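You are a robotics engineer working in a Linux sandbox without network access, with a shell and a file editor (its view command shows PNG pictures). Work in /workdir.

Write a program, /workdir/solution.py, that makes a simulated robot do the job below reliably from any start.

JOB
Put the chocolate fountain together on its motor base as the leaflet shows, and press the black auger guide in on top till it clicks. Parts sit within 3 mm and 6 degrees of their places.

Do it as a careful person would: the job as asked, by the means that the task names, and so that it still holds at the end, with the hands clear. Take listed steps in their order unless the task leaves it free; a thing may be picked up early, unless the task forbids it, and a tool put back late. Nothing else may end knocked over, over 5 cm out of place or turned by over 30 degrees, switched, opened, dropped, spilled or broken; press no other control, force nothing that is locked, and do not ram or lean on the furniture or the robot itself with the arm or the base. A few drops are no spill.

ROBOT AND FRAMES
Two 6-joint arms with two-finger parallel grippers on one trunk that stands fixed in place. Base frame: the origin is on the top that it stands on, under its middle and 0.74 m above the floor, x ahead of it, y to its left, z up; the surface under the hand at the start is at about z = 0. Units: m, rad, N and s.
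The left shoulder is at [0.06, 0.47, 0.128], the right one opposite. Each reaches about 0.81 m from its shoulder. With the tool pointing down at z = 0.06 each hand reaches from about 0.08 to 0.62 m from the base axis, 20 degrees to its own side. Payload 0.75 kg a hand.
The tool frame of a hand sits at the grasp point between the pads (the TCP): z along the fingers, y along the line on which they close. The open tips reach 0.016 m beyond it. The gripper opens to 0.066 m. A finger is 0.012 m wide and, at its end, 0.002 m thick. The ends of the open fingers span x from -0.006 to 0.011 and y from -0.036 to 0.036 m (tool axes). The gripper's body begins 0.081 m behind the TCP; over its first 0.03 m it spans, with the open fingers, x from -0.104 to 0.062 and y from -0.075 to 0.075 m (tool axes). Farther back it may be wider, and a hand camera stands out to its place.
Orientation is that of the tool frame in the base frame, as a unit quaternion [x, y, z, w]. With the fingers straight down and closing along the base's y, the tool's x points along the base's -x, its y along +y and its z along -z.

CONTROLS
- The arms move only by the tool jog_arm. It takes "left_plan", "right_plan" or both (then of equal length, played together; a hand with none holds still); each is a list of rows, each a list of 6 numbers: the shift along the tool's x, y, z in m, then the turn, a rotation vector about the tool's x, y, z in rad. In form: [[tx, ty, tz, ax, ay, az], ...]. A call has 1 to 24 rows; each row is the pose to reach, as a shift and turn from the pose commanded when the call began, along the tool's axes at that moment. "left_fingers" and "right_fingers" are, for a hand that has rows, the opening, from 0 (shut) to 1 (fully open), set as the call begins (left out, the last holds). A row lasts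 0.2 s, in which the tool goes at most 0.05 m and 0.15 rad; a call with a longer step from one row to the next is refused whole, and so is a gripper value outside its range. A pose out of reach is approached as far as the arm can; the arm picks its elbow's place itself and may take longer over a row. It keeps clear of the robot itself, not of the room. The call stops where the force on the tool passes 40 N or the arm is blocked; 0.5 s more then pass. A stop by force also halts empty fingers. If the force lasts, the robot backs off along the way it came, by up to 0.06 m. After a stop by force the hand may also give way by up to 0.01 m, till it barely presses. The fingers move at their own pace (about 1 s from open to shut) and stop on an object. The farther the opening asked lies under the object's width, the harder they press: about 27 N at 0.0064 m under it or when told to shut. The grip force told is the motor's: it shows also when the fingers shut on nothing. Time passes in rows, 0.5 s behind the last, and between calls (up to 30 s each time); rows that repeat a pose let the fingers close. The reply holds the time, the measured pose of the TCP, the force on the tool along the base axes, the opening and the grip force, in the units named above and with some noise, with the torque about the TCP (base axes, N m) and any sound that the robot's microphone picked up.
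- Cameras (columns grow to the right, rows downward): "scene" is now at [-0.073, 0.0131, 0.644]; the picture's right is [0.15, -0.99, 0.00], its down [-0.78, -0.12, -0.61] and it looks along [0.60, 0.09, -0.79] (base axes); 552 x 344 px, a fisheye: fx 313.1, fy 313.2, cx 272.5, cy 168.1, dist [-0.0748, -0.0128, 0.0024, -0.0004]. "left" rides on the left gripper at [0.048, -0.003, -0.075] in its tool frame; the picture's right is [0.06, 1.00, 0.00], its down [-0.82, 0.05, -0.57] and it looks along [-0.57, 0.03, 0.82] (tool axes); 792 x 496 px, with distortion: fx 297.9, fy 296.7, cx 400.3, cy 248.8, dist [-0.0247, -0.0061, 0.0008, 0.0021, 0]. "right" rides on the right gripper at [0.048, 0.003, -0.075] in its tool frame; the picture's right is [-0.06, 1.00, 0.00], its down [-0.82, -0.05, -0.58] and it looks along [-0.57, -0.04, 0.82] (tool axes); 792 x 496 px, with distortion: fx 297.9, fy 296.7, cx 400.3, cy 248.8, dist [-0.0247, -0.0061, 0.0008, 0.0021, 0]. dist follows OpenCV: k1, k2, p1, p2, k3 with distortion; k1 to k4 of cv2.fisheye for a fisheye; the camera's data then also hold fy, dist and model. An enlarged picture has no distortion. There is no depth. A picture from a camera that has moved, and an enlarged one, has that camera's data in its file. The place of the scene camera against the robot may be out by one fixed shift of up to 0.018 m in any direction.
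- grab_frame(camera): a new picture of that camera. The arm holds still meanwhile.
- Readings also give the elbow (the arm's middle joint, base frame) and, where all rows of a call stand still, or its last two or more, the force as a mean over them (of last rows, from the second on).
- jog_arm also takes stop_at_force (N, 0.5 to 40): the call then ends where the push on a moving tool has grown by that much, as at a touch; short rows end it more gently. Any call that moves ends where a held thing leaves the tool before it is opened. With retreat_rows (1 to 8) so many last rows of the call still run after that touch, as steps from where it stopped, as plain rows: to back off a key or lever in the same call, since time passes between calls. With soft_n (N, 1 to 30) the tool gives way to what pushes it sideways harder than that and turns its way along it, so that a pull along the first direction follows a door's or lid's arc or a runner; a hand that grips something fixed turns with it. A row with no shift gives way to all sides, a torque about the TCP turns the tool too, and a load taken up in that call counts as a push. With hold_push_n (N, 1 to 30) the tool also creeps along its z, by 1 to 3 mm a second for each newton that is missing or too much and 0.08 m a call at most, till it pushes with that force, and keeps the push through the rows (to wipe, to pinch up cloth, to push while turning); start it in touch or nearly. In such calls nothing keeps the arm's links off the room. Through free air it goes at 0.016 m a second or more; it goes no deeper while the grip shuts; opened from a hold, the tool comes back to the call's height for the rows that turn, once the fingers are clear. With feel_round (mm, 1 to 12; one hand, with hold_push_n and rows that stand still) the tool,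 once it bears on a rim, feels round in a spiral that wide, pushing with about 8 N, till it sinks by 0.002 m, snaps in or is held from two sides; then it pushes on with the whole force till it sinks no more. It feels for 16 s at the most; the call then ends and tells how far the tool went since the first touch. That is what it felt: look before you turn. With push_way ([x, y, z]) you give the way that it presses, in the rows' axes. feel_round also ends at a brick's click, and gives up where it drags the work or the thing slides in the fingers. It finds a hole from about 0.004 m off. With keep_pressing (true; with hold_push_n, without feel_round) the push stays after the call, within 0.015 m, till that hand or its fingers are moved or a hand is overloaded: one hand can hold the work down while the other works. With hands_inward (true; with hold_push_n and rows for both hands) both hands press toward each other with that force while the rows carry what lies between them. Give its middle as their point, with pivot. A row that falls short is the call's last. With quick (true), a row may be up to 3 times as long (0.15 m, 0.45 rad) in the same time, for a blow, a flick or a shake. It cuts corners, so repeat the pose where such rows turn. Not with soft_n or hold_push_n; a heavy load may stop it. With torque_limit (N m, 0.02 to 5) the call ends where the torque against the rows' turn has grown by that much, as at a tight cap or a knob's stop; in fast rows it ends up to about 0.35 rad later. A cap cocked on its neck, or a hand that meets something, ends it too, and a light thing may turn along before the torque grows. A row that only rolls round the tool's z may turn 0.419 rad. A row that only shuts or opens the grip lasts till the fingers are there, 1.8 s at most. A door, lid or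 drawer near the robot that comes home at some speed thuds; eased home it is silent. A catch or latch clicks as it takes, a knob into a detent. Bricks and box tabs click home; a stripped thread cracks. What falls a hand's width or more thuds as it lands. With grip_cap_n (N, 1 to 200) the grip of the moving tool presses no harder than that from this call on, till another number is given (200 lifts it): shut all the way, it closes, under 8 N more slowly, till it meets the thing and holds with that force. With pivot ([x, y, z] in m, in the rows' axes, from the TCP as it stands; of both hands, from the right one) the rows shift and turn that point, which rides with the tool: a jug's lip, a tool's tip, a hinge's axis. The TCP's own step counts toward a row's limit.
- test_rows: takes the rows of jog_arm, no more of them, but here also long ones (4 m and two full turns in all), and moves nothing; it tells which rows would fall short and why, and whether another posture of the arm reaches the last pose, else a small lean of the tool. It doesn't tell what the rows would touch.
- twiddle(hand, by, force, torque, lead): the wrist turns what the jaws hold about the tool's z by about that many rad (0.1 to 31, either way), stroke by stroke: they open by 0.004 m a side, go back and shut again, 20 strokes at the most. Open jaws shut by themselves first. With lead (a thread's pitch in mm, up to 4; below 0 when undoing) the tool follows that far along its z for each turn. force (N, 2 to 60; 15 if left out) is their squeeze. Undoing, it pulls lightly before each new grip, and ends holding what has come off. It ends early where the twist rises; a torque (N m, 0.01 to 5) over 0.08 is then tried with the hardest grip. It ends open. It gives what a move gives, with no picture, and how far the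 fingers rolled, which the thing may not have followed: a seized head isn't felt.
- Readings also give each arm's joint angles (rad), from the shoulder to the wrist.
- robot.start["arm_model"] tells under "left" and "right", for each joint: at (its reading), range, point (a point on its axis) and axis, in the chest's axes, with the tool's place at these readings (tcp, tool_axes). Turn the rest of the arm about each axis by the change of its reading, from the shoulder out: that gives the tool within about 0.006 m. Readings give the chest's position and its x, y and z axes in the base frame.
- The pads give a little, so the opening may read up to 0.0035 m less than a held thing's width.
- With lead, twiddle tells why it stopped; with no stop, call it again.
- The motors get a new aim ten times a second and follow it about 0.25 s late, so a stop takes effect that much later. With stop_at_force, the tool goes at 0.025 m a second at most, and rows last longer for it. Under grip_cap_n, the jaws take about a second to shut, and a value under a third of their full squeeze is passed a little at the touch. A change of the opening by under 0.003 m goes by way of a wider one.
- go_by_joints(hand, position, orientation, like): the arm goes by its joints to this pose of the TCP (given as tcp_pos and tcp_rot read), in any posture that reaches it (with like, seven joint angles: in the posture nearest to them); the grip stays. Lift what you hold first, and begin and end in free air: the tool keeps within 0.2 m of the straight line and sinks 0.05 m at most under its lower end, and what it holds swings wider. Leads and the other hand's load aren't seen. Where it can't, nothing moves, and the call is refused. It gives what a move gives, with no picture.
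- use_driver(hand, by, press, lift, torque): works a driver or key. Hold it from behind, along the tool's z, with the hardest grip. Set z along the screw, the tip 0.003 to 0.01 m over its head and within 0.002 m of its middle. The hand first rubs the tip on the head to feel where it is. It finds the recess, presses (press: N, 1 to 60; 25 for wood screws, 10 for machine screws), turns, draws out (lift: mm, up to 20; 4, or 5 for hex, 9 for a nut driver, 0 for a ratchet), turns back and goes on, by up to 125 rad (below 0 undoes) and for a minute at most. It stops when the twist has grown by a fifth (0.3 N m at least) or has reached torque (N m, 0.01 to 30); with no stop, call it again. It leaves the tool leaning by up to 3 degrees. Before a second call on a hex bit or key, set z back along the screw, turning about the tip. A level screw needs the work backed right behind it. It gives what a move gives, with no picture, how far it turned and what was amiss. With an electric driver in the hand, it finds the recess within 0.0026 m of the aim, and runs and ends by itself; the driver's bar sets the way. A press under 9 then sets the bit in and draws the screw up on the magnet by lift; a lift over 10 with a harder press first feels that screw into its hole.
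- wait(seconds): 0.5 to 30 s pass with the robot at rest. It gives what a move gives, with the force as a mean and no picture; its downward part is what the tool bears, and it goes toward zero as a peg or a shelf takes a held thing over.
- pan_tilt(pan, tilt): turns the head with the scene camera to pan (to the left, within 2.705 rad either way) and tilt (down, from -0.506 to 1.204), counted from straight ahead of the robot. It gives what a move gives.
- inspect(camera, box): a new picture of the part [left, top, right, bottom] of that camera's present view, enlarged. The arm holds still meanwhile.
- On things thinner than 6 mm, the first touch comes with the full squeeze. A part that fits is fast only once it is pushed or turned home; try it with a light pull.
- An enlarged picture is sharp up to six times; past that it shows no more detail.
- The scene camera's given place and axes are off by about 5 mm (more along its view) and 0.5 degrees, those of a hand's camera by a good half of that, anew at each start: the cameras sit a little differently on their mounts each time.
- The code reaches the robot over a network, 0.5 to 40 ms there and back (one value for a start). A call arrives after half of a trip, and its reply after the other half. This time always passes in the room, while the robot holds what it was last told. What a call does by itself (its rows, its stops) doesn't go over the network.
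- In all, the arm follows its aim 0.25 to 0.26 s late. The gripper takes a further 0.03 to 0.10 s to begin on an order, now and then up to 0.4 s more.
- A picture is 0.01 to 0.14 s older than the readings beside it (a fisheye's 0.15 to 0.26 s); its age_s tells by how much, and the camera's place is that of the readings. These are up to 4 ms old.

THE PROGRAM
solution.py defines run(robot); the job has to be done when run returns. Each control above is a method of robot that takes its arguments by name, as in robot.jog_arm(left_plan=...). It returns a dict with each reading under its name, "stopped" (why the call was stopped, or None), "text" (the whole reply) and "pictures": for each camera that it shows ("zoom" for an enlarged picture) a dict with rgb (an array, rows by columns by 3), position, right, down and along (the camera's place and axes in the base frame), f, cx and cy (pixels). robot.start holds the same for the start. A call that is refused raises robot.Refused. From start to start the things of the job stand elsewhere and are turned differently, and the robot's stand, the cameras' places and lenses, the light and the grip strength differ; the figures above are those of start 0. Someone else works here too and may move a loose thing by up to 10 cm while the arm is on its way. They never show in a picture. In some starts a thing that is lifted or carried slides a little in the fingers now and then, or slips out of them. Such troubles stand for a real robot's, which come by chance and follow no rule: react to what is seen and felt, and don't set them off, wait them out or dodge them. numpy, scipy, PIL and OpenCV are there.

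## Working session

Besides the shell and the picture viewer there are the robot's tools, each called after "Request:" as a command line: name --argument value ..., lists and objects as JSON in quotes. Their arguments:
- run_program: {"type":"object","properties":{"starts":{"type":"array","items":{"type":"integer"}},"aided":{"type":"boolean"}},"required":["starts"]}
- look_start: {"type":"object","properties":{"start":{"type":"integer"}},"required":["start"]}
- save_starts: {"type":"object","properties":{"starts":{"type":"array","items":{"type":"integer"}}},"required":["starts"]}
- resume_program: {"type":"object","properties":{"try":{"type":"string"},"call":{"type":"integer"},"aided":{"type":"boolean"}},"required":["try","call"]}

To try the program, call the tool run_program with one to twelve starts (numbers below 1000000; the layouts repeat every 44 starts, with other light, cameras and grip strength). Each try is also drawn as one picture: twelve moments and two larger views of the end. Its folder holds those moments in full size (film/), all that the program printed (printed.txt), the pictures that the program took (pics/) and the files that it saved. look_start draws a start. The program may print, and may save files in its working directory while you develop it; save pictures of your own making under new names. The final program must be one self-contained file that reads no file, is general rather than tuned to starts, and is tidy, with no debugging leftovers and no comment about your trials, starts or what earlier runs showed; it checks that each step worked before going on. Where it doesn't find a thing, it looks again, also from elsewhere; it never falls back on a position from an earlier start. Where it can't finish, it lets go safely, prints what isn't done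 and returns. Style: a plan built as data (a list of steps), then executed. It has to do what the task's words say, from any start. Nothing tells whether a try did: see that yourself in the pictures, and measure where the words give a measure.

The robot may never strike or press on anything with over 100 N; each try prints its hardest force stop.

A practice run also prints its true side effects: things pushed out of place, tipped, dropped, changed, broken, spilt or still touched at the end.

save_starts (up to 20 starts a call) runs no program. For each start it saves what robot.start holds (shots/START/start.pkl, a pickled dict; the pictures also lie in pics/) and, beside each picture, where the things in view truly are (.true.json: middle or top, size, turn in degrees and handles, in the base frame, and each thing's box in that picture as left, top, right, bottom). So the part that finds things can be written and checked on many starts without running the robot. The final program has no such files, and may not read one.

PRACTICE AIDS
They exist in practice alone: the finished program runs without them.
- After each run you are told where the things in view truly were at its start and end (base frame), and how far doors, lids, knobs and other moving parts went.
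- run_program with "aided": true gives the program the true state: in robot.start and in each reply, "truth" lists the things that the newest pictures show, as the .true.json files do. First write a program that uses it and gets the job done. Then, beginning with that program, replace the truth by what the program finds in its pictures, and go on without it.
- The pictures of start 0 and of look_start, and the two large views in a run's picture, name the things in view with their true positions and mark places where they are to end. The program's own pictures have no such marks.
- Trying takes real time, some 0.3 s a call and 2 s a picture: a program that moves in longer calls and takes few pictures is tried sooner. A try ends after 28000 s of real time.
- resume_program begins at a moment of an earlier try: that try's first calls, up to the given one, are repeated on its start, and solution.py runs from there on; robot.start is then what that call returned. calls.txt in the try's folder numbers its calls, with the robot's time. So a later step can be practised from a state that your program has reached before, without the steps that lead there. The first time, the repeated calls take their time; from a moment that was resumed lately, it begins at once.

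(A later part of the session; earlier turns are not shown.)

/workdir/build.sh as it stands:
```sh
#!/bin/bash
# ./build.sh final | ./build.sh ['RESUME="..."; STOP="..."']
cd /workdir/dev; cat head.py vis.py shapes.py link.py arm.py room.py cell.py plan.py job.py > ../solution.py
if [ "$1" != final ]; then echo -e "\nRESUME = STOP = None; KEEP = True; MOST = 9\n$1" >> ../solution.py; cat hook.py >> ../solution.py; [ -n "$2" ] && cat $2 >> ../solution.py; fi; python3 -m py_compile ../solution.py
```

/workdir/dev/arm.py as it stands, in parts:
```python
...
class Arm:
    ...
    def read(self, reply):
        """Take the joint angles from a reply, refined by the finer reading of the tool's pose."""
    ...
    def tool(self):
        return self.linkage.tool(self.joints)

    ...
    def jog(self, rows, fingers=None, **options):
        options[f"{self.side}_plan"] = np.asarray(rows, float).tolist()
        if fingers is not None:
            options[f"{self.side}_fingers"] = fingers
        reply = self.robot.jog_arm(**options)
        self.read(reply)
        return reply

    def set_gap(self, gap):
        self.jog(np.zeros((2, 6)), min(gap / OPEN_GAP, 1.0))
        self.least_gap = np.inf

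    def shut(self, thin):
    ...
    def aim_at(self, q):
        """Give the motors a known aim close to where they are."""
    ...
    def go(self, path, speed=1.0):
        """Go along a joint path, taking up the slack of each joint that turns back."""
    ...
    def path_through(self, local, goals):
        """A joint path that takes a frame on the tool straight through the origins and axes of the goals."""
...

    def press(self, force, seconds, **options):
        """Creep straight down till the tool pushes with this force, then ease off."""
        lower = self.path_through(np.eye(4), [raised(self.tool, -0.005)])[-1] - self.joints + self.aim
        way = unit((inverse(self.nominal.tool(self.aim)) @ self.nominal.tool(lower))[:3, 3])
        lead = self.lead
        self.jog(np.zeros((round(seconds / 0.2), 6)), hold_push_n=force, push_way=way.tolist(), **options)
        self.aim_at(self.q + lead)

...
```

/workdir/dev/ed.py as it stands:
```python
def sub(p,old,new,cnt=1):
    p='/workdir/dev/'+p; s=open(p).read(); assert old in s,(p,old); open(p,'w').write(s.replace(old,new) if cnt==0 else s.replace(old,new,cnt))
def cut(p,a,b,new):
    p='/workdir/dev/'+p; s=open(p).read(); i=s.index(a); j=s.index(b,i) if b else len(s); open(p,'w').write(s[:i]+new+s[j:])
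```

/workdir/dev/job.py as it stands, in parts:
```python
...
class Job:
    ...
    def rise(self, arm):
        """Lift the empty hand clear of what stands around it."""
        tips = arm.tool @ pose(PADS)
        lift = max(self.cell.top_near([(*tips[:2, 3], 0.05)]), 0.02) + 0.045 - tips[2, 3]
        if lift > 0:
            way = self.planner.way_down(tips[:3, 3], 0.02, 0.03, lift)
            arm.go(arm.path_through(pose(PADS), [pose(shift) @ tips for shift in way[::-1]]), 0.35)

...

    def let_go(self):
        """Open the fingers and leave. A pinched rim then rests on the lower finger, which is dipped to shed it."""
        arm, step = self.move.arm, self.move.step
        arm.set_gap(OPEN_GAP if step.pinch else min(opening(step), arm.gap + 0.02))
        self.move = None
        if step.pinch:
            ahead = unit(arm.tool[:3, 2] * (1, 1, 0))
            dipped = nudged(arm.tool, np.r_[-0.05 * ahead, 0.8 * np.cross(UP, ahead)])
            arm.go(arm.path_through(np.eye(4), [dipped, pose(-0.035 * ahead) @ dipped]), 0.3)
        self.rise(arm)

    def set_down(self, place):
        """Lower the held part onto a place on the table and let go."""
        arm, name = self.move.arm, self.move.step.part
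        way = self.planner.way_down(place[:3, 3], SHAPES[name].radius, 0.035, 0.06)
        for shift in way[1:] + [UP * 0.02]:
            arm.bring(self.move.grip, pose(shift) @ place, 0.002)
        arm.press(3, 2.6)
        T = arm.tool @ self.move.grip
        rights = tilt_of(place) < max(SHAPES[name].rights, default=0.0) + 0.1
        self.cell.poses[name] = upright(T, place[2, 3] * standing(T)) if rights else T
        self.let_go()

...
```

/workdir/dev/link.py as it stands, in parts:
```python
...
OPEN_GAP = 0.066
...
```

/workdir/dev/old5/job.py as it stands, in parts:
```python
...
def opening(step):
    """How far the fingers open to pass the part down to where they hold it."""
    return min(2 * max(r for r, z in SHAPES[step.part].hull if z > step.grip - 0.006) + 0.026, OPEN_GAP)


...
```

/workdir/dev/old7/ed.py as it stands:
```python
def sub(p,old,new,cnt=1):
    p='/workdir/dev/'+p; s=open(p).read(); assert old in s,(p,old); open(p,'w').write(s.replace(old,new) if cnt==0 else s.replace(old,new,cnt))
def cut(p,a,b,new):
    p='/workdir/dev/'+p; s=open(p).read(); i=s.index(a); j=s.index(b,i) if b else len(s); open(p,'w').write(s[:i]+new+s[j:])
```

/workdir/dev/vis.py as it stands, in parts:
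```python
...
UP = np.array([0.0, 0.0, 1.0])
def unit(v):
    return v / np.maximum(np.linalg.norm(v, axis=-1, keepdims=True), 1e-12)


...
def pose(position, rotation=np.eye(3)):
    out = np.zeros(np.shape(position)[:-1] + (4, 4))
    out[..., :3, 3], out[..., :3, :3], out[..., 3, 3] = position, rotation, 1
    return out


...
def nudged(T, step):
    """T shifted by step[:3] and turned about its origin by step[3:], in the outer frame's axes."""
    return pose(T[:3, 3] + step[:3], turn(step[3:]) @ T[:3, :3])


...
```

Request:
resume_program --try "039_start21" --call 456 --aided true

```text
start 21: the program ran to its end; ended at 535 s after 18 calls; force stops 0; side effects: none; picture: runs/043_start21/film.png
truly, at the start (base frame, m): fountain motor base middle [0.26, 0.076, 0.046], turned -87.0 degrees; fountain basin middle [0.339, 0.322, 0.021], turned -90.0 degrees; auger middle [0.158, 0.252, 0.083], turned -66.0 degrees; fountain column middle [0.104, 0.044, 0.074], turned 88.0 degrees; large tier middle [0.433, -0.262, 0.017], turned -8.0 degrees; medium tier middle [0.342, -0.084, 0.017], turned -102.0 degrees; small tier middle [0.278, -0.29, 0.017], turned 172.0 degrees; crown middle [-0.008, -0.124, 0.011], turned 8.0 degrees; auger guide middle [0.231, -0.074, 0.017], turned 165.0 degrees; leaflet middle [0.569, 0.06, 0.133], turned -90.0 degrees; purple tea tin middle [0.295, -0.39, 0.03], turned -65.0 degrees; green tea tin middle [0.385, -0.39, 0.03], turned -92.0 degrees; auger stand middle [0.158, 0.252, 0.015], turned -66.0 degrees; red tea tin middle [0.295, -0.475, 0.03], turned -74.0 degrees; yellow tea tin middle [0.385, -0.475, 0.03], turned -101.0 degrees; tea scoop middle [0.195, -0.48, 0.009], turned -90.0 degrees
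truly, at the end (base frame, m): fountain motor base middle [0.26, 0.077, 0.046], turned -87.0 degrees; fountain basin middle [0.261, 0.077, 0.083], turned -133.0 degrees; fountain column middle [0.261, 0.077, 0.14], turned 103.0 degrees; large tier middle [0.262, 0.077, 0.124], turned 36.0 degrees; medium tier middle [0.261, 0.077, 0.15], turned -73.0 degrees; small tier middle [0.281, -0.233, 0.017], turned -73.0 degrees; crown middle [-0.008, -0.124, 0.011], turned 8.0 degrees; auger guide middle [0.282, -0.064, 0.017], turned 145.0 degrees; green tea tin middle [0.385, -0.39, 0.03], turned -92.0 degrees; purple tea tin middle [0.295, -0.39, 0.03], turned -65.0 degrees; yellow tea tin middle [0.385, -0.475, 0.03], turned -101.0 degrees; red tea tin middle [0.295, -0.475, 0.03], turned -74.0 degrees; tea scoop middle [0.195, -0.48, 0.009], turned -90.0 degrees; black tea tin middle [0.385, -0.56, 0.03], turned -110.0 degrees; blue tea tin middle [0.295, -0.56, 0.03], turned -83.0 degrees; auger stand middle [0.154, 0.251, 0.015], turned -66.0 degrees
[[-0.48 -0.1  -0.87]
 [-0.88  0.02  0.48]
 [-0.03  0.99 -0.1 ]] [0.2727, -0.2256, 0.0862]
[0.3022, -0.2418, 0.0924] 0.0658 None
open [0.273, -0.224, 0.041] 40
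[0.3085, -0.2442, 0.0819] 0.0658 None
dip0 [0.28, -0.232, 0.038] 34
[0.3125, -0.2463, 0.0745] 0.0658 None
dip1 [0.287, -0.235, 0.037] 31
[0.319, -0.2503, 0.065] 0.0658 None
dip2 [0.281, -0.233, 0.017] 0
[0.3284, -0.2556, 0.0545] 0.0658 None
dip3 [0.281, -0.233, 0.017] 0
[0.3405, -0.2634, 0.0543] 0.0658 None
back [0.281, -0.233, 0.017] 0
[0.3573, -0.2725, 0.0508] 0.0658 None
back [0.281, -0.233, 0.017] 0
[0.362, -0.2789, 0.0927] 0.0658 None
up [0.281, -0.233, 0.017] 0
```

```bash
cd /workdir/dev; cat > e1.py <<'EOF'
exec(open('ed.py').read())
cut('job.py','    def let_go(self):','    def set_down','''    def let_go(self):
        (arm, step), self.move = (self.move.arm, self.move.step), None
        if step.pinch:
            arm.shed()
        else:
            arm.set_gap(min(opening(step), arm.gap + 0.02))
        self.rise(arm)

''')
sub('job.py','''        (arm, step), self.move = (self.move.arm, self.move.step), None
''','''        arm, step = self.move.arm, self.move.step
        self.move = None
''')
sub('arm.py','''            options[f"{self.side}_fingers"] = fingers
''','''            options[f"{self.side}_fingers"], self.least_gap = fingers, np.inf
''')
sub('arm.py','''        self.jog(np.zeros((2, 6)), min(gap / OPEN_GAP, 1.0))
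        self.least_gap = np.inf
''','''        self.jog(np.zeros((2, 6)), min(gap / OPEN_GAP, 1.0))
''')
sub('arm.py','''    def press(self, force''','''    def shed(self):
        """Let go of a pinched rim. It then rests on the lower finger, which draws back and dips till it slides off."""
        lead = self.lead
        self.jog(np.outer([1, 2, 3, 4, 4], (0, 0, -0.009, 0, 0, 0)), 1.0)
        self.aim_at(self.q + lead)
        back = unit(self.tool[:3, 2] * (-1, -1, 0))
        dipped = nudged(self.tool, np.r_[0.035 * back - 0.032 * UP, 1.3 * np.cross(back, UP)])
        self.go(self.path_through(np.eye(4), [dipped, pose(0.03 * back) @ dipped]), 0.3)

    def press(self, force''')
EOF
python3 e1.py; cd ..; ./build.sh 'RESUME={50:"034_start50/state_292",21:"031_start21/state_411"}; MOST=1; STOP={50:"small tier",21:"crown"}[int(re.search(r"start(\d+)", __import__("os").getcwd())[1])]'
```

```text
(no output)
```

Request:
resume_program --try "031_start21" --call 411 --aided true

```text
start 21: the program ran to its end; ended at 604 s after 113 calls; force stops 0; side effects: none; picture: runs/044_start21/film.png
truly, at the start (base frame, m): fountain motor base middle [0.26, 0.076, 0.046], turned -87.0 degrees; fountain basin middle [0.339, 0.322, 0.021], turned -90.0 degrees; auger middle [0.158, 0.252, 0.083], turned -66.0 degrees; fountain column middle [0.104, 0.044, 0.074], turned 88.0 degrees; large tier middle [0.433, -0.262, 0.017], turned -8.0 degrees; medium tier middle [0.342, -0.084, 0.017], turned -102.0 degrees; small tier middle [0.278, -0.29, 0.017], turned 172.0 degrees; crown middle [-0.008, -0.124, 0.011], turned 8.0 degrees; auger guide middle [0.231, -0.074, 0.017], turned 165.0 degrees; leaflet middle [0.569, 0.06, 0.133], turned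 -90.0 degrees; purple tea tin middle [0.295, -0.39, 0.03], turned -65.0 degrees; green tea tin middle [0.385, -0.39, 0.03], turned -92.0 degrees; auger stand middle [0.158, 0.252, 0.015], turned -66.0 degrees; red tea tin middle [0.295, -0.475, 0.03], turned -74.0 degrees; yellow tea tin middle [0.385, -0.475, 0.03], turned -101.0 degrees; tea scoop middle [0.195, -0.48, 0.009], turned -90.0 degrees
truly, at the end (base frame, m): fountain motor base middle [0.26, 0.077, 0.046], turned -87.0 degrees; fountain basin middle [0.261, 0.077, 0.083], turned -133.0 degrees; auger middle [0.261, 0.076, 0.145], turned -71.0 degrees; fountain column middle [0.261, 0.077, 0.14], turned 103.0 degrees; large tier middle [0.262, 0.077, 0.124], turned 36.0 degrees; medium tier middle [0.262, 0.077, 0.15], turned -73.0 degrees; small tier middle [0.261, 0.077, 0.176], turned -41.0 degrees; crown middle [-0.008, -0.124, 0.011], turned 8.0 degrees; auger guide middle [0.282, -0.064, 0.017], turned 145.0 degrees; purple tea tin middle [0.295, -0.39, 0.03], turned -65.0 degrees; green tea tin middle [0.385, -0.39, 0.03], turned -92.0 degrees; red tea tin middle [0.295, -0.475, 0.03], turned -74.0 degrees; yellow tea tin middle [0.385, -0.475, 0.03], turned -101.0 degrees; auger stand middle [0.154, 0.251, 0.015], turned -66.0 degrees; tea scoop middle [0.195, -0.48, 0.009], turned -90.0 degrees; blue tea tin middle [0.295, -0.56, 0.03], turned -83.0 degrees
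```

Request:
resume_program --try "034_start50" --call 292 --aided true

```text
start 50: the program ran to its end; ended at 483 s after 126 calls; force stops 0; side effects: none; picture: runs/045_start50/film.png
truly, at the start (base frame, m): fountain motor base middle [0.21, 0.09, 0.046], turned 107.0 degrees; fountain basin middle [0.344, 0.31, 0.021], turned -85.0 degrees; auger middle [0.132, 0.34, 0.083], turned -82.0 degrees; fountain column middle [0.04, 0.215, 0.074], turned 64.0 degrees; large tier middle [0.374, -0.194, 0.017], turned -3.0 degrees; medium tier middle [0.388, -0.035, 0.017], turned -97.0 degrees; small tier middle [0.042, -0.127, 0.017], turned 19.0 degrees; crown middle [0.212, -0.099, 0.011], turned -73.0 degrees; auger guide middle [0.186, 0.246, 0.017], turned -85.0 degrees; leaflet middle [0.567, 0.111, 0.133], turned -90.0 degrees; auger stand middle [0.132, 0.34, 0.015], turned -82.0 degrees; purple tea tin middle [0.295, -0.34, 0.03], turned -65.0 degrees; green tea tin middle [0.385, -0.34, 0.03], turned -92.0 degrees
truly, at the end (base frame, m): fountain motor base middle [0.21, 0.09, 0.046], turned 107.0 degrees; fountain basin middle [0.21, 0.09, 0.083], turned -115.0 degrees; auger middle [0.21, 0.09, 0.145], turned -53.0 degrees; fountain column middle [0.21, 0.091, 0.14], turned 62.0 degrees; large tier middle [0.211, 0.09, 0.124], turned 71.0 degrees; medium tier middle [0.211, 0.091, 0.15], turned -123.0 degrees; small tier middle [0.042, -0.127, 0.017], turned 19.0 degrees; crown middle [0.212, -0.099, 0.011], turned -73.0 degrees; auger guide middle [0.186, 0.246, 0.017], turned -85.0 degrees; purple tea tin middle [0.295, -0.34, 0.03], turned -65.0 degrees; green tea tin middle [0.385, -0.34, 0.03], turned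 -92.0 degrees; red tea tin middle [0.295, -0.425, 0.03], turned -74.0 degrees; yellow tea tin middle [0.385, -0.425, 0.03], turned -101.0 degrees; auger stand middle [0.132, 0.34, 0.015], turned -82.0 degrees; blue tea tin middle [0.295, -0.51, 0.03], turned -83.0 degrees; tea scoop middle [0.195, -0.43, 0.009], turned -90.0 degrees
```

```bash
cd /workdir; df -h . | tail -1; du -sh runs; nproc; ./build.sh 'MOST=4'; cp -r dev dev_ctx8a 2>/dev/null; mkdir -p dev/old8; cp dev/{head,vis,shapes,link,arm,room,cell,plan,job}.py dev/old8/; rm -rf dev_ctx8a
```

```text
/dev/vda        252G   17G   66G  20% /
15G	runs
2
```

Request:
run_program --starts '[52,53,54,55,56,57,58,59,60,61,62,63]' --aided true

```text
start 52: the program ran to its end; ended at 563 s after 501 calls; force stops 0; side effects: none; picture: runs/046_start52/film.png
truly, at the start (base frame, m): fountain motor base middle [0.063, 0.178, 0.046], turned 99.0 degrees; fountain basin middle [0.334, 0.347, 0.021], turned 86.0 degrees; auger middle [0.132, 0.33, 0.083], turned -80.0 degrees; fountain column middle [0.376, 0.075, 0.074], turned -113.0 degrees; large tier middle [0.369, -0.234, 0.017], turned -77.0 degrees; medium tier middle [0.383, -0.065, 0.017], turned -96.0 degrees; small tier middle [0.238, -0.052, 0.017], turned -41.0 degrees; crown middle [0.199, -0.181, 0.011], turned -6.0 degrees; auger guide middle [0.12, -0.025, 0.017], turned 103.0 degrees; leaflet middle [0.569, 0.06, 0.133], turned -90.0 degrees; auger stand middle [0.132, 0.33, 0.015], turned -80.0 degrees; green tea tin middle [0.385, -0.39, 0.03], turned -92.0 degrees; purple tea tin middle [0.295, -0.39, 0.03], turned -65.0 degrees
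truly, at the end (base frame, m): fountain motor base middle [0.063, 0.178, 0.046], turned 99.0 degrees; fountain basin middle [0.063, 0.178, 0.083], turned 26.0 degrees; fountain column middle [0.063, 0.179, 0.14], turned -143.0 degrees; large tier middle [0.063, 0.179, 0.124], turned 98.0 degrees; medium tier middle [0.063, 0.179, 0.15], turned 140.0 degrees; small tier middle [0.063, 0.179, 0.176], turned 60.0 degrees; crown middle [0.063, 0.179, 0.211], turned -113.0 degrees; auger guide middle [0.063, 0.179, 0.223], turned 68.0 degrees; purple tea tin middle [0.295, -0.39, 0.03], turned -65.0 degrees; auger stand middle [0.133, 0.331, 0.015], turned -80.0 degrees; green tea tin middle [0.385, -0.39, 0.03], turned -92.0 degrees; red tea tin middle [0.295, -0.475, 0.03], turned -74.0 degrees; yellow tea tin middle [0.385, -0.475, 0.03], turned -101.0 degrees; tea scoop middle [0.195, -0.48, 0.009], turned -90.0 degrees; blue tea tin middle [0.295, -0.56, 0.03], turned -83.0 degrees; black tea tin middle [0.385, -0.56, 0.03], turned -110.0 degrees
Done: all parts sit in their places, and the auger guide has clicked.

start 53: the program ran to its end; ended at 537 s after 485 calls; force stops 0; side effects: none; picture: runs/046_start53/film.png
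truly, at the start (base frame, m): fountain motor base middle [0.168, 0.033, 0.046], turned -96.0 degrees; fountain basin middle [0.347, 0.282, 0.021], turned -91.0 degrees; auger middle [0.126, 0.325, 0.083], turned -60.0 degrees; fountain column middle [0.175, 0.203, 0.074], turned -7.0 degrees; large tier middle [0.457, -0.243, 0.017], turned 178.0 degrees; medium tier middle [0.373, 0.016, 0.017], turned -104.0 degrees; small tier middle [0.101, -0.153, 0.017], turned 99.0 degrees; crown middle [0.265, -0.182, 0.011], turned 152.0 degrees; auger guide middle [0.389, 0.135, 0.017], turned 74.0 degrees; leaflet middle [0.569, 0.06, 0.133], turned -90.0 degrees; purple tea tin middle [0.295, -0.39, 0.03], turned -65.0 degrees; green tea tin middle [0.385, -0.39, 0.03], turned -92.0 degrees; auger stand middle [0.126, 0.325, 0.015], turned -60.0 degrees; red tea tin middle [0.295, -0.475, 0.03], turned -74.0 degrees; yellow tea tin middle [0.385, -0.475, 0.03], turned -101.0 degrees
truly, at the end (base frame, m): fountain motor base middle [0.168, 0.032, 0.046], turned -96.0 degrees; fountain basin middle [0.169, 0.033, 0.083], turned -122.0 degrees; auger middle [0.168, 0.033, 0.145], turned -36.0 degrees; fountain column middle [0.169, 0.033, 0.14], turned -7.0 degrees; large tier middle [0.169, 0.032, 0.124], turned -147.0 degrees; medium tier middle [0.168, 0.033, 0.15], turned -113.0 degrees; small tier middle [0.169, 0.033, 0.176], turned 105.0 degrees; crown middle [0.169, 0.033, 0.211], turned -156.0 degrees; auger guide middle [0.169, 0.033, 0.223], turned 6.0 degrees; purple tea tin middle [0.295, -0.39, 0.03], turned -65.0 degrees; green tea tin middle [0.385, -0.39, 0.03], turned -92.0 degrees; red tea tin middle [0.295, -0.475, 0.03], turned -74.0 degrees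; yellow tea tin middle [0.385, -0.475, 0.03], turned -101.0 degrees; tea scoop middle [0.195, -0.48, 0.009], turned -90.0 degrees; auger stand middle [0.126, 0.326, 0.015], turned -60.0 degrees; blue tea tin middle [0.295, -0.56, 0.03], turned -83.0 degrees
Done: all parts sit in their places, and the auger guide has clicked.

start 54: the program ran to its end; ended at 596 s after 511 calls; force stops 0; side effects: none; picture: runs/046_start54/film.png
truly, at the start (base frame, m): fountain motor base middle [0.274, 0.168, 0.046], turned 104.0 degrees; fountain basin middle [0.333, 0.434, 0.021], turned -3.0 degrees; auger middle [0.155, 0.361, 0.083], turned -111.0 degrees; fountain column middle [0.062, 0.303, 0.074], turned 54.0 degrees; large tier middle [0.366, -0.239, 0.017], turned -170.0 degrees; medium tier middle [0.363, -0.015, 0.017], turned -95.0 degrees; small tier middle [0.167, -0.264, 0.017], turned -115.0 degrees; crown middle [0.213, 0.017, 0.011], turned -166.0 degrees; auger guide middle [0.133, 0.163, 0.017], turned 94.0 degrees; leaflet middle [0.569, 0.06, 0.133], turned -90.0 degrees; auger stand middle [0.155, 0.361, 0.015], turned -111.0 degrees; green tea tin middle [0.385, -0.39, 0.03], turned -92.0 degrees; purple tea tin middle [0.295, -0.39, 0.03], turned -65.0 degrees; yellow tea tin middle [0.385, -0.475, 0.03], turned -101.0 degrees; red tea tin middle [0.295, -0.475, 0.03], turned -74.0 degrees
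truly, at the end (base frame, m): fountain motor base middle [0.275, 0.168, 0.046], turned 104.0 degrees; fountain basin middle [0.275, 0.168, 0.083], turned -48.0 degrees; auger middle [0.275, 0.168, 0.145], turned -123.0 degrees; fountain column middle [0.276, 0.168, 0.14], turned -164.0 degrees; large tier middle [0.276, 0.168, 0.124], turned -23.0 degrees; medium tier middle [0.276, 0.168, 0.15], turned -131.0 degrees; small tier middle [0.276, 0.168, 0.176], turned -135.0 degrees; crown middle [0.276, 0.168, 0.211], turned -139.0 degrees; auger guide middle [0.276, 0.168, 0.223], turned 46.0 degrees; purple tea tin middle [0.295, -0.39, 0.03], turned -65.0 degrees; green tea tin middle [0.385, -0.39, 0.03], turned -92.0 degrees; auger stand middle [0.155, 0.361, 0.015], turned -111.0 degrees; red tea tin middle [0.295, -0.475, 0.03], turned -74.0 degrees; yellow tea tin middle [0.385, -0.475, 0.03], turned -101.0 degrees; tea scoop middle [0.195, -0.48, 0.009], turned -90.0 degrees; blue tea tin middle [0.295, -0.56, 0.03], turned -83.0 degrees
Done: all parts sit in their places, and the auger guide has clicked.

start 55: the program ran to its end; ended at 522 s after 468 calls; force stops 0; side effects: none; picture: runs/046_start55/film.png
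truly, at the start (base frame, m): fountain motor base middle [0.329, 0.114, 0.046], turned -89.0 degrees; fountain basin middle [0.394, 0.386, 0.021], turned -98.0 degrees; auger middle [0.152, 0.309, 0.083], turned -75.0 degrees; fountain column middle [0.462, 0.204, 0.074], turned 148.0 degrees; large tier middle [0.41, -0.194, 0.017], turned 10.0 degrees; medium tier middle [0.359, -0.026, 0.017], turned -86.0 degrees; small tier middle [0.19, -0.284, 0.017], turned -7.0 degrees; crown middle [0.152, -0.057, 0.011], turned 2.0 degrees; auger guide middle [0.222, -0.033, 0.017], turned -57.0 degrees; purple tea tin middle [0.345, -0.34, 0.03], turned -65.0 degrees; green tea tin middle [0.435, -0.34, 0.03], turned -92.0 degrees; auger stand middle [0.152, 0.309, 0.015], turned -75.0 degrees; leaflet middle [0.619, 0.11, 0.133], turned -90.0 degrees; red tea tin middle [0.345, -0.425, 0.03], turned -74.0 degrees; yellow tea tin middle [0.435, -0.425, 0.03], turned -101.0 degrees; tea scoop middle [0.245, -0.43, 0.009], turned -90.0 degrees
truly, at the end (base frame, m): fountain motor base middle [0.329, 0.114, 0.046], turned -89.0 degrees; fountain basin middle [0.33, 0.114, 0.083], turned -143.0 degrees; auger middle [0.33, 0.114, 0.145], turned -56.0 degrees; fountain column middle [0.329, 0.114, 0.14], turned 136.0 degrees; large tier middle [0.33, 0.114, 0.124], turned 130.0 degrees; medium tier middle [0.33, 0.114, 0.15], turned -83.0 degrees; small tier middle [0.33, 0.114, 0.176], turned -143.0 degrees; crown middle [0.33, 0.114, 0.211], turned 1.0 degrees; auger guide middle [0.329, 0.114, 0.223], turned -12.0 degrees; purple tea tin middle [0.345, -0.34, 0.03], turned -65.0 degrees; red tea tin middle [0.345, -0.425, 0.03], turned -74.0 degrees; green tea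 tin middle [0.435, -0.34, 0.03], turned -92.0 degrees; yellow tea tin middle [0.435, -0.425, 0.03], turned -101.0 degrees; tea scoop middle [0.245, -0.43, 0.009], turned -90.0 degrees; blue tea tin middle [0.345, -0.51, 0.03], turned -83.0 degrees; auger stand middle [0.151, 0.309, 0.015], turned -75.0 degrees
Done: all parts sit in their places, and the auger guide has clicked.

start 56: the program ran to its end; ended at 508 s after 459 calls; force stops 0; side effects: none; picture: runs/046_start56/film.png
truly, at the start (base frame, m): fountain motor base middle [0.233, -0.016, 0.046], turned -10.0 degrees; fountain basin middle [0.403, 0.274, 0.021], turned -89.0 degrees; auger middle [0.182, 0.271, 0.083], turned -63.0 degrees; fountain column middle [0.375, 0.005, 0.074], turned -159.0 degrees; large tier middle [0.442, -0.311, 0.017], turned -87.0 degrees; medium tier middle [0.421, -0.145, 0.017], turned -90.0 degrees; small tier middle [0.3, -0.275, 0.017], turned -80.0 degrees; crown middle [0.124, -0.199, 0.011], turned -11.0 degrees; auger guide middle [0.374, 0.094, 0.017], turned -153.0 degrees; purple tea tin middle [0.345, -0.44, 0.03], turned -65.0 degrees; green tea tin middle [0.435, -0.44, 0.03], turned -92.0 degrees; leaflet middle [0.619, 0.01, 0.133], turned -90.0 degrees; auger stand middle [0.182, 0.271, 0.015], turned -63.0 degrees; red tea tin middle [0.345, -0.525, 0.03], turned -74.0 degrees; yellow tea tin middle [0.435, -0.525, 0.03], turned -101.0 degrees; tea scoop middle [0.245, -0.53, 0.009], turned -90.0 degrees
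truly, at the end (base frame, m): fountain motor base middle [0.233, -0.016, 0.046], turned -10.0 degrees; fountain basin middle [0.234, -0.016, 0.083], turned -132.0 degrees; auger middle [0.233, -0.016, 0.145], turned -8.0 degrees; fountain column middle [0.233, -0.016, 0.14], turned -144.0 degrees; large tier middle [0.233, -0.016, 0.124], turned -38.0 degrees; medium tier middle [0.233, -0.016, 0.15], turned -45.0 degrees; small tier middle [0.233, -0.016, 0.176], turned -24.0 degrees; crown middle [0.233, -0.017, 0.211], turned 48.0 degrees; auger guide middle [0.233, -0.016, 0.223], turned -174.0 degrees; purple tea tin middle [0.345, -0.44, 0.03], turned -65.0 degrees; green tea tin middle [0.435, -0.44, 0.03], turned -92.0 degrees; auger stand middle [0.182, 0.271, 0.015], turned -63.0 degrees; red tea tin middle [0.345, -0.525, 0.03], turned -74.0 degrees; tea scoop middle [0.245, -0.53, 0.009], turned -90.0 degrees; yellow tea tin middle [0.435, -0.525, 0.03], turned -101.0 degrees; blue tea tin middle [0.345, -0.61, 0.03], turned -83.0 degrees
Done: all parts sit in their places, and the auger guide has clicked.

start 57: the program ran to its end; ended at 547 s after 497 calls; force stops 0; side effects: none; picture: runs/046_start57/film.png
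truly, at the start (base frame, m): fountain motor base middle [0.249, 0.134, 0.046], turned -150.0 degrees; fountain basin middle [0.386, 0.365, 0.021], turned 175.0 degrees; auger middle [0.156, 0.348, 0.083], turned -84.0 degrees; fountain column middle [0.274, -0.061, 0.074], turned -179.0 degrees; large tier middle [0.439, -0.19, 0.017], turned -89.0 degrees; medium tier middle [0.429, 0.012, 0.017], turned -85.0 degrees; small tier middle [0.104, -0.247, 0.017], turned -125.0 degrees; crown middle [0.281, -0.167, 0.011], turned 143.0 degrees; auger guide middle [0.417, 0.171, 0.017], turned -63.0 degrees; auger stand middle [0.156, 0.348, 0.015], turned -84.0 degrees; purple tea tin middle [0.345, -0.34, 0.03], turned -65.0 degrees; leaflet middle [0.619, 0.11, 0.133], turned -90.0 degrees; green tea tin middle [0.435, -0.34, 0.03], turned -92.0 degrees
truly, at the end (base frame, m): fountain motor base middle [0.249, 0.134, 0.046], turned -150.0 degrees; fountain basin middle [0.25, 0.134, 0.083], turned 130.0 degrees; auger middle [0.25, 0.134, 0.145], turned -90.0 degrees; fountain column middle [0.25, 0.135, 0.14], turned 178.0 degrees; large tier middle [0.25, 0.135, 0.124], turned -14.0 degrees; medium tier middle [0.25, 0.135, 0.15], turned -98.0 degrees; small tier middle [0.25, 0.135, 0.176], turned -122.0 degrees; crown middle [0.25, 0.135, 0.211], turned 133.0 degrees; auger guide middle [0.25, 0.135, 0.223], turned -91.0 degrees; purple tea tin middle [0.345, -0.34, 0.03], turned -65.0 degrees; red tea tin middle [0.345, -0.425, 0.03], turned -74.0 degrees; auger stand middle [0.156, 0.348, 0.015], turned -84.0 degrees; green tea tin middle [0.435, -0.34, 0.03], turned -92.0 degrees; tea scoop middle [0.245, -0.43, 0.009], turned -90.0 degrees; yellow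 tea tin middle [0.435, -0.425, 0.03], turned -101.0 degrees; blue tea tin middle [0.345, -0.51, 0.03], turned -83.0 degrees
Done: all parts sit in their places, and the auger guide has clicked.

start 58: the program ran to its end; ended at 574 s after 528 calls; force stops 0; side effects: none; picture: runs/046_start58/film.png
truly, at the start (base frame, m): fountain motor base middle [0.344, 0.176, 0.046], turned 5.0 degrees; fountain basin middle [0.385, 0.395, 0.021], turned -87.0 degrees; auger middle [0.209, 0.365, 0.083], turned -107.0 degrees; fountain column middle [0.137, 0.136, 0.074], turned -56.0 degrees; large tier middle [0.347, -0.247, 0.017], turned -71.0 degrees; medium tier middle [0.368, -0.003, 0.017], turned -118.0 degrees; small tier middle [0.103, -0.268, 0.017], turned 3.0 degrees; crown middle [0.125, -0.062, 0.011], turned 77.0 degrees; auger guide middle [0.246, 0.006, 0.017], turned -67.0 degrees; leaflet middle [0.569, 0.06, 0.133], turned -90.0 degrees; auger stand middle [0.209, 0.365, 0.015], turned -107.0 degrees; purple tea tin middle [0.295, -0.39, 0.03], turned -65.0 degrees; green tea tin middle [0.385, -0.39, 0.03], turned -92.0 degrees
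truly, at the end (base frame, m): fountain motor base middle [0.344, 0.176, 0.046], turned 5.0 degrees; fountain basin middle [0.344, 0.175, 0.083], turned -119.0 degrees; auger middle [0.344, 0.175, 0.145], turned -80.0 degrees; fountain column middle [0.344, 0.175, 0.14], turned -25.0 degrees; large tier middle [0.345, 0.174, 0.124], turned -47.0 degrees; medium tier middle [0.344, 0.175, 0.15], turned -104.0 degrees; small tier middle [0.345, 0.175, 0.176], turned 16.0 degrees; crown middle [0.344, 0.174, 0.211], turned 91.0 degrees; auger guide middle [0.344, 0.175, 0.223], turned -39.0 degrees; purple tea tin middle [0.295, -0.39, 0.03], turned -65.0 degrees; auger stand middle [0.209, 0.366, 0.015], turned -107.0 degrees; green tea tin middle [0.385, -0.39, 0.03], turned -92.0 degrees; red tea tin middle [0.295, -0.475, 0.03], turned -74.0 degrees; yellow tea tin middle [0.385, -0.475, 0.03], turned -101.0 degrees; tea scoop middle [0.195, -0.48, 0.009], turned -90.0 degrees; blue tea tin middle [0.295, -0.56, 0.03], turned -83.0 degrees
Done: all parts sit in their places, and the auger guide has clicked.

start 59: the program ran to its end; ended at 586 s after 515 calls; force stops 0; side effects: none; picture: runs/046_start59/film.png
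truly, at the start (base frame, m): fountain motor base middle [0.302, 0.109, 0.046], turned -89.0 degrees; fountain basin middle [0.387, 0.37, 0.021], turned -97.0 degrees; auger middle [0.214, 0.334, 0.083], turned -98.0 degrees; fountain column middle [0.076, 0.094, 0.074], turned 98.0 degrees; large tier middle [0.369, -0.195, 0.017], turned -74.0 degrees; medium tier middle [0.44, -0.015, 0.017], turned -90.0 degrees; small tier middle [0.151, -0.131, 0.017], turned -123.0 degrees; crown middle [0.304, -0.055, 0.011], turned -101.0 degrees; auger guide middle [0.192, 0.18, 0.017], turned -6.0 degrees; auger stand middle [0.214, 0.334, 0.015], turned -98.0 degrees; purple tea tin middle [0.345, -0.34, 0.03], turned -65.0 degrees; green tea tin middle [0.435, -0.34, 0.03], turned -92.0 degrees; leaflet middle [0.619, 0.11, 0.133], turned -90.0 degrees
truly, at the end (base frame, m): fountain motor base middle [0.302, 0.109, 0.046], turned -89.0 degrees; fountain basin middle [0.302, 0.109, 0.083], turned -126.0 degrees; auger middle [0.302, 0.109, 0.145], turned -96.0 degrees; fountain column middle [0.302, 0.109, 0.14], turned 128.0 degrees; large tier middle [0.301, 0.109, 0.124], turned -73.0 degrees; medium tier middle [0.302, 0.109, 0.15], turned -71.0 degrees; small tier middle [0.301, 0.108, 0.176], turned -118.0 degrees; crown middle [0.302, 0.109, 0.211], turned -172.0 degrees; auger guide middle [0.302, 0.109, 0.223], turned -62.0 degrees; purple tea tin middle [0.345, -0.34, 0.03], turned -65.0 degrees; red tea tin middle [0.345, -0.425, 0.03], turned -74.0 degrees; auger stand middle [0.212, 0.337, 0.015], turned -98.0 degrees; green tea tin middle [0.435, -0.34, 0.03], turned -92.0 degrees; yellow tea tin middle [0.435, -0.425, 0.03], turned -101.0 degrees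; tea scoop middle [0.245, -0.43, 0.009], turned -90.0 degrees; blue tea tin middle [0.345, -0.51, 0.03], turned -83.0 degrees
Trouble: the left arm didn't get there: stopped in row 8 (left hand): the held thing left the tool; the commanded pose is now the measured one.
Done: all parts sit in their places, and the auger guide has clicked.

start 60: the program ran to its end; ended at 670 s after 581 calls; force stops 0; side effects: none; picture: runs/046_start60/film.png
truly, at the start (base frame, m): fountain motor base middle [0.351, 0.021, 0.046], turned -94.0 degrees; fountain basin middle [0.397, 0.246, 0.021], turned -87.0 degrees; auger middle [0.234, 0.311, 0.083], turned -97.0 degrees; fountain column middle [0.231, 0.181, 0.074], turned 12.0 degrees; large tier middle [0.419, -0.287, 0.017], turned 81.0 degrees; medium tier middle [0.434, -0.125, 0.017], turned -88.0 degrees; small tier middle [0.123, -0.274, 0.017], turned -60.0 degrees; crown middle [0.197, 0.036, 0.011], turned -112.0 degrees; auger guide middle [0.129, 0.129, 0.017], turned -117.0 degrees; auger stand middle [0.234, 0.311, 0.015], turned -97.0 degrees; leaflet middle [0.619, 0.01, 0.133], turned -90.0 degrees; purple tea tin middle [0.345, -0.44, 0.03], turned -65.0 degrees; green tea tin middle [0.435, -0.44, 0.03], turned -92.0 degrees; red tea tin middle [0.345, -0.525, 0.03], turned -74.0 degrees; yellow tea tin middle [0.435, -0.525, 0.03], turned -101.0 degrees
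truly, at the end (base frame, m): fountain motor base middle [0.352, 0.021, 0.046], turned -94.0 degrees; fountain basin middle [0.351, 0.022, 0.083], turned -120.0 degrees; auger middle [0.351, 0.022, 0.145], turned -100.0 degrees; fountain column middle [0.351, 0.022, 0.14], turned 5.0 degrees; large tier middle [0.351, 0.022, 0.124], turned 135.0 degrees; medium tier middle [0.351, 0.022, 0.15], turned -79.0 degrees; small tier middle [0.351, 0.022, 0.176], turned -155.0 degrees; crown middle [0.351, 0.022, 0.211], turned -135.0 degrees; auger guide middle [0.351, 0.022, 0.223], turned -154.0 degrees; purple tea tin middle [0.345, -0.44, 0.03], turned -65.0 degrees; auger stand middle [0.234, 0.311, 0.015], turned -97.0 degrees; green tea tin middle [0.435, -0.44, 0.03], turned -92.0 degrees; red tea tin middle [0.345, -0.525, 0.03], turned -74.0 degrees; yellow tea tin middle [0.435, -0.525, 0.03], turned -101.0 degrees; tea scoop middle [0.245, -0.53, 0.009], turned -90.0 degrees; blue tea tin middle [0.345, -0.61, 0.03], turned -83.0 degrees
Trouble: the basin isn't where it was.
Trouble: the fingers missed the auger.
Done: all parts sit in their places, and the auger guide has clicked.

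start 61: the program ran to its end; ended at 564 s after 503 calls; force stops 0; side effects: none; picture: runs/046_start61/film.png
truly, at the start (base frame, m): fountain motor base middle [0.225, 0.032, 0.046], turned -96.0 degrees; fountain basin middle [0.398, 0.271, 0.021], turned -90.0 degrees; auger middle [0.207, 0.276, 0.083], turned -116.0 degrees; fountain column middle [0.154, 0.171, 0.074], turned 56.0 degrees; large tier middle [0.219, -0.171, 0.017], turned 177.0 degrees; medium tier middle [0.414, -0.102, 0.017], turned 71.0 degrees; small tier middle [0.252, -0.322, 0.017], turned 161.0 degrees; crown middle [0.365, 0.052, 0.011], turned -86.0 degrees; auger guide middle [0.453, 0.033, 0.017], turned -140.0 degrees; auger stand middle [0.207, 0.276, 0.015], turned -116.0 degrees; purple tea tin middle [0.345, -0.44, 0.03], turned -65.0 degrees; green tea tin middle [0.435, -0.44, 0.03], turned -92.0 degrees; leaflet middle [0.619, 0.01, 0.133], turned -90.0 degrees; red tea tin middle [0.345, -0.525, 0.03], turned -74.0 degrees; yellow tea tin middle [0.435, -0.525, 0.03], turned -101.0 degrees; tea scoop middle [0.245, -0.53, 0.009], turned -90.0 degrees
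truly, at the end (base frame, m): fountain motor base middle [0.225, 0.032, 0.046], turned -96.0 degrees; fountain basin middle [0.225, 0.032, 0.083], turned -118.0 degrees; auger middle [0.225, 0.032, 0.145], turned -64.0 degrees; fountain column middle [0.225, 0.033, 0.14], turned 50.0 degrees; large tier middle [0.225, 0.033, 0.124], turned 166.0 degrees; medium tier middle [0.224, 0.033, 0.15], turned 90.0 degrees; small tier middle [0.225, 0.033, 0.176], turned 166.0 degrees; crown middle [0.225, 0.032, 0.211], turned -37.0 degrees; auger guide middle [0.225, 0.033, 0.223], turned 178.0 degrees; purple tea tin middle [0.345, -0.44, 0.03], turned -65.0 degrees; auger stand middle [0.206, 0.276, 0.015], turned -116.0 degrees; green tea tin middle [0.435, -0.44, 0.03], turned -92.0 degrees; red tea tin middle [0.345, -0.525, 0.03], turned -74.0 degrees; tea scoop middle [0.245, -0.53, 0.009], turned -90.0 degrees; yellow tea tin middle [0.435, -0.525, 0.03], turned -101.0 degrees; blue tea tin middle [0.345, -0.61, 0.03], turned -83.0 degrees
Done: all parts sit in their places, and the auger guide has clicked.

start 62: the program ran to its end; ended at 599 s after 515 calls; force stops 0; side effects: none; picture: runs/046_start62/film.png
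truly, at the start (base frame, m): fountain motor base middle [0.261, 0.021, 0.046], turned 70.0 degrees; fountain basin middle [0.392, 0.339, 0.021], turned -89.0 degrees; auger middle [0.203, 0.409, 0.083], turned -109.0 degrees; fountain column middle [0.065, 0.204, 0.074], turned 138.0 degrees; large tier middle [0.432, -0.194, 0.017], turned -86.0 degrees; medium tier middle [0.436, 0.001, 0.017], turned -85.0 degrees; small tier middle [0.289, -0.161, 0.017], turned -178.0 degrees; crown middle [0.394, 0.186, 0.011], turned 10.0 degrees; auger guide middle [0.101, -0.105, 0.017], turned -61.0 degrees; black tea tin middle [0.435, -0.51, 0.03], turned -110.0 degrees; yellow tea tin middle [0.435, -0.425, 0.03], turned -101.0 degrees; blue tea tin middle [0.345, -0.51, 0.03], turned -83.0 degrees; red tea tin middle [0.345, -0.425, 0.03], turned -74.0 degrees; green tea tin middle [0.435, -0.34, 0.03], turned -92.0 degrees; purple tea tin middle [0.345, -0.34, 0.03], turned -65.0 degrees; tea scoop middle [0.245, -0.43, 0.009], turned -90.0 degrees
truly, at the end (base frame, m): fountain motor base middle [0.261, 0.022, 0.046], turned 70.0 degrees; fountain basin middle [0.262, 0.022, 0.083], turned -132.0 degrees; auger middle [0.261, 0.021, 0.145], turned -150.0 degrees; fountain column middle [0.262, 0.022, 0.14], turned 119.0 degrees; large tier middle [0.262, 0.022, 0.124], turned -57.0 degrees; medium tier middle [0.262, 0.022, 0.15], turned -117.0 degrees; small tier middle [0.262, 0.022, 0.176], turned -175.0 degrees; crown middle [0.262, 0.022, 0.211], turned -51.0 degrees; auger guide middle [0.262, 0.022, 0.223], turned -26.0 degrees; purple tea tin middle [0.345, -0.34, 0.03], turned -65.0 degrees; red tea tin middle [0.345, -0.425, 0.03], turned -74.0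 degrees; green tea tin middle [0.435, -0.34, 0.03], turned -92.0 degrees; tea scoop middle [0.245, -0.43, 0.009], turned -90.0 degrees; yellow tea tin middle [0.435, -0.425, 0.03], turned -101.0 degrees; auger stand middle [0.202, 0.41, 0.015], turned -109.0 degrees; blue tea tin middle [0.345, -0.51, 0.03], turned -83.0 degrees
Done: all parts sit in their places, and the auger guide has clicked.

start 63: the program ran to its end; ended at 635 s after 542 calls; force stops 0; side effects: none; picture: runs/046_start63/film.png
truly, at the start (base frame, m): fountain motor base middle [0.3, 0.08, 0.046], turned -76.0 degrees; fountain basin middle [0.337, 0.335, 0.021], turned -95.0 degrees; auger middle [0.153, 0.289, 0.083], turned -106.0 degrees; fountain column middle [0.048, 0.331, 0.074], turned 13.0 degrees; large tier middle [0.42, -0.247, 0.017], turned -95.0 degrees; medium tier middle [0.365, -0.085, 0.017], turned -88.0 degrees; small tier middle [0.236, -0.237, 0.017], turned 9.0 degrees; crown middle [0.233, -0.064, 0.011], turned -99.0 degrees; auger guide middle [0.157, -0.025, 0.017], turned -28.0 degrees; yellow tea tin middle [0.385, -0.475, 0.03], turned -101.0 degrees; green tea tin middle [0.385, -0.39, 0.03], turned -92.0 degrees; black tea tin middle [0.385, -0.56, 0.03], turned -110.0 degrees; red tea tin middle [0.295, -0.475, 0.03], turned -74.0 degrees; purple tea tin middle [0.295, -0.39, 0.03], turned -65.0 degrees; blue tea tin middle [0.295, -0.56, 0.03], turned -83.0 degrees; leaflet middle [0.569, 0.06, 0.133], turned -90.0 degrees
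truly, at the end (base frame, m): fountain motor base middle [0.3, 0.08, 0.046], turned -76.0 degrees; fountain basin middle [0.3, 0.08, 0.083], turned -128.0 degrees; auger middle [0.3, 0.08, 0.145], turned -59.0 degrees; fountain column middle [0.3, 0.081, 0.14], turned 30.0 degrees; large tier middle [0.3, 0.081, 0.124], turned -60.0 degrees; medium tier middle [0.3, 0.08, 0.15], turned -69.0 degrees; small tier middle [0.3, 0.081, 0.176], turned 30.0 degrees; crown middle [0.3, 0.08, 0.211], turned -97.0 degrees; auger guide middle [0.3, 0.081, 0.223], turned -8.0 degrees; purple tea tin middle [0.295, -0.39, 0.03], turned -65.0 degrees; green tea tin middle [0.385, -0.39, 0.03], turned -92.0 degrees; red tea tin middle [0.295, -0.475, 0.03], turned -74.0 degrees; yellow tea tin middle [0.385, -0.475, 0.03], turned -101.0 degrees; auger stand middle [0.153, 0.289, 0.015], turned -106.0 degrees; tea scoop middle [0.195, -0.48, 0.009], turned -90.0 degrees; blue tea tin middle [0.295, -0.56, 0.03], turned -83.0 degrees
Trouble: the crown isn't where it was.
Done: all parts sit in their places, and the auger guide has clicked.
```

```bash
cd /workdir; ./sum.py 046 | grep -v "END\|heard"; for s in 52 53 54 55 56 57 58 59 60 61 62 63; do grep -c "heard" runs/046_start$s/dbg.txt; done | tr '\n' ' '; grep -h "heard" runs/046_start*/dbg.txt | cut -d' ' -f2- | sort | uniq -c
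```

```text
046_start52 basin L p1 0.62 0.9/-0.1/5 | auger L p1 0.61 1.0/0.3/1 | colum L p3 0.62 1.2/-0.5/7 | large R p2 0.65 0.3/-0.3/3 | mediu L p1 0.72 0.6/0.0/3 | small L p1 0.73 0.6/0.1/3 | crown L p1 0.65 0.2/-0.1/7 | guide L p2f1 0.53 0.4/0.4/6
      c501 TROUBLE Done: all parts sit in their places, and the auger guide has clicked.
046_start53 basin L p1 0.58 0.4/-0.0/6 | auger L p1 0.58 0.6/0.2/3 | colum R p3 0.62 0.8/-0.3/3 | large R p1 0.63 0.5/-0.2/5 | mediu L p2 0.74 0.5/0.2/1 | small L p1 0.77 0.2/0.2/4 | crown R p1 0.65 0.2/-0.1/2 | guide L p1 0.58 0.2/0.3/6
      c125 MOVED auger [0.168, 0.03, 0.145] [0.172, 0.031, 0.145] tilt 4
      c126 MOVED auger [0.172, 0.031, 0.145] [0.168, 0.033, 0.145] tilt 0
      c485 TROUBLE Done: all parts sit in their places, and the auger guide has clicked.
046_start54 basin L p1 0.59 0.5/-0.3/3 | auger L p1 0.63 0.4/0.2/3 | colum L p3 0.60 1.2/-0.3/5 | large R p2f1 0.67 0.5/-0.7/6 | mediu L p2f1 0.71 0.0/0.1/2 | small L p1 0.73 0.4/0.1/1 | crown L p1 0.63 0.1/-0.2/6 | guide L p1 0.52 0.2/0.2/8
      c176 MOVED auger [0.273, 0.169, 0.145] [0.277, 0.168, 0.145] tilt 2
      c511 TROUBLE Done: all parts sit in their places, and the auger guide has clicked.
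046_start55 basin L p1 0.54 0.5/-0.5/7 | auger L p1 0.59 0.6/0.2/2 | colum L p3 0.54 0.1/-0.1/4 | large R p1 0.54 0.6/-0.5/3 | mediu R p1 0.56 0.6/0.2/1 | small R p1 0.58 0.3/0.1/4 | crown L p1 0.62 0.4/-0.1/5 | guide L p1 0.48 0.3/0.2/11
      c468 TROUBLE Done: all parts sit in their places, and the auger guide has clicked.
046_start56 basin L p1 0.60 0.4/-0.6/8 | auger L p1 0.51 0.3/0.2/2 | colum R p3 0.62 0.9/-0.3/4 | large R p1 0.66 0.5/0.2/3 | mediu R p1 0.74 0.2/0.2/3 | small R p1 0.75 0.3/0.1/2 | crown R p1 0.67 0.4/-0.0/4 | guide L p1 0.54 0.3/0.1/5
      c129 MOVED auger [0.234, -0.019, 0.145] [0.233, -0.015, 0.145] tilt 0
      c459 TROUBLE Done: all parts sit in their places, and the auger guide has clicked.
046_start57 basin L p1 0.61 0.4/-0.2/3 | auger L p1 0.60 0.2/0.0/3 | colum L p3 0.60 0.8/-0.3/4 | large R p2 0.61 0.4/-0.7/6 | mediu L p1 0.75 0.5/0.0/3 | small L p1 0.74 0.3/0.1/1 | crown L p1 0.70 0.5/-0.1/4 | guide L p1 0.52 0.6/0.2/10
      c436 MOVED crown [0.251, 0.131, 0.211] [0.25, 0.135, 0.211] tilt 0
      c497 TROUBLE Done: all parts sit in their places, and the auger guide has clicked.
046_start58 basin L p1 0.58 0.7/-0.3/6 | auger L p1 0.65 0.5/0.1/3 | colum L p3 0.56 0.3/-0.4/1 | large RL p2 0.65 0.6/0.2/4 | mediu L p1 0.71 0.4/0.2/3 | small L p1 0.69 0.3/0.2/4 | crown L p1 0.70 0.6/-0.1/3 | guide L p1 0.59 0.4/0.3/8
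      c528 TROUBLE Done: all parts sit in their places, and the auger guide has clicked.
046_start59 basin L p1 0.53 0.9/-0.4/10 | auger L p1 0.51 0.6/0.3/2 | colum L p3 0.52 0.1/-0.1/6 | large L p0 0.64  | again L p2f1 0.56 0.8/0.2/2 | mediu R p2 0.59 0.6/0.2/4 | small L p1 0.64 0.7/0.1/2 | crown L p1 0.54 0.4/-0.1/8 | guide L p1 0.39 0.1/0.2/6
      c225 STOPPED jog_arm stopped in row 8 (left hand): the held thing left the tool
      c226 TROUBLE Trouble: the left arm didn't get there: stopped in row 8 (left hand): the held thing left the tool; the commanded pose is now the measured one.
      c350 MOVED fountain column [0.301, 0.109, 0.14] [0.303, 0.113, 0.141] tilt 3
      c356 MOVED fountain column [0.303, 0.113, 0.141] [0.301, 0.109, 0.14] tilt 0
      c356 MOVED medium tier [0.304, 0.114, 0.151] [0.302, 0.109, 0.15] tilt 0
      c515 TROUBLE Done: all parts sit in their places, and the auger guide has clicked.
046_start60 basin L p0 0.12  | again L p2f1 0.62 0.3/-1.0/2 | auger L p0 0.74  | again L p1 0.60 0.2/0.1/1 | colum R p3 0.56 1.0/-0.1/6 | large R p2f1 0.68 0.7/-0.1/4 | mediu R p2f1 0.68 0.5/0.1/4 | small R p1 0.69 0.9/0.1/3 | crown L p1 0.64 0.5/-0.1/2 | guide R p1 0.58 0.4/0.2/9
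      c31 MOVED fountain basin [0.397, 0.246, 0.021] [0.409, 0.3, 0.021] tilt 0
      c36 TROUBLE Trouble: the basin isn't where it was.
      c134 MOVED auger [0.234, 0.311, 0.083] [0.236, 0.306, 0.084] tilt 5
      c134 TROUBLE Trouble: the fingers missed the auger.
      c136 MOVED auger [0.236, 0.306, 0.084] [0.234, 0.312, 0.083] tilt 0
      c581 TROUBLE Done: all parts sit in their places, and the auger guide has clicked.
046_start61 basin L p1 0.60 0.5/-0.7/5 | auger L p1 0.57 0.3/0.3/2 | colum R p3 0.63 0.6/-0.2/4 | large R p2 0.68 0.6/-0.3/3 | mediu R p1 0.67 0.4/0.2/2 | small R p1 0.76 0.2/0.2/5 | crown L p1 0.68 0.8/-0.1/2 | guide L p1 0.60 0.2/0.0/33
      c503 TROUBLE Done: all parts sit in their places, and the auger guide has clicked.
046_start62 basin L p1 0.64 0.4/-1.0/7 | auger L p1 0.55 0.7/0.2/2 | colum R p3 0.58 1.2/-0.1/4 | large R p2f1 0.59 0.6/-0.6/3 | mediu R p2f1 0.68 0.3/0.2/2 | small R p1 0.70 0.6/0.1/3 | crown L p1 0.63 0.0/-0.2/11 | guide L p1 0.54 0.3/0.2/6
      c515 TROUBLE Done: all parts sit in their places, and the auger guide has clicked.
046_start63 basin L p1 0.62 0.4/-0.7/5 | auger L p1 0.64 0.2/0.3/2 | colum L p3 0.59 1.6/-0.2/3 | large R p2f1 0.68 0.8/-0.3/4 | mediu R p2f1 0.66 0.7/0.3/4 | small L p2f1 0.70 0.3/0.1/4 | crown L p0 0.07  | again L p1 0.67 0.4/-0.1/5 | guide L p1 0.60 0.2/0.2/5
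      c425 MOVED crown [0.233, -0.064, 0.011] [0.193, -0.11, 0.011] tilt 0
      c427 TROUBLE Trouble: the crown isn't where it was.
      c542 TROUBLE Done: all parts sit in their places, and the auger guide has clicked.
1 1 1 1 1 1 1 1 1 1 1 1      12 TEXT heard: snap
```

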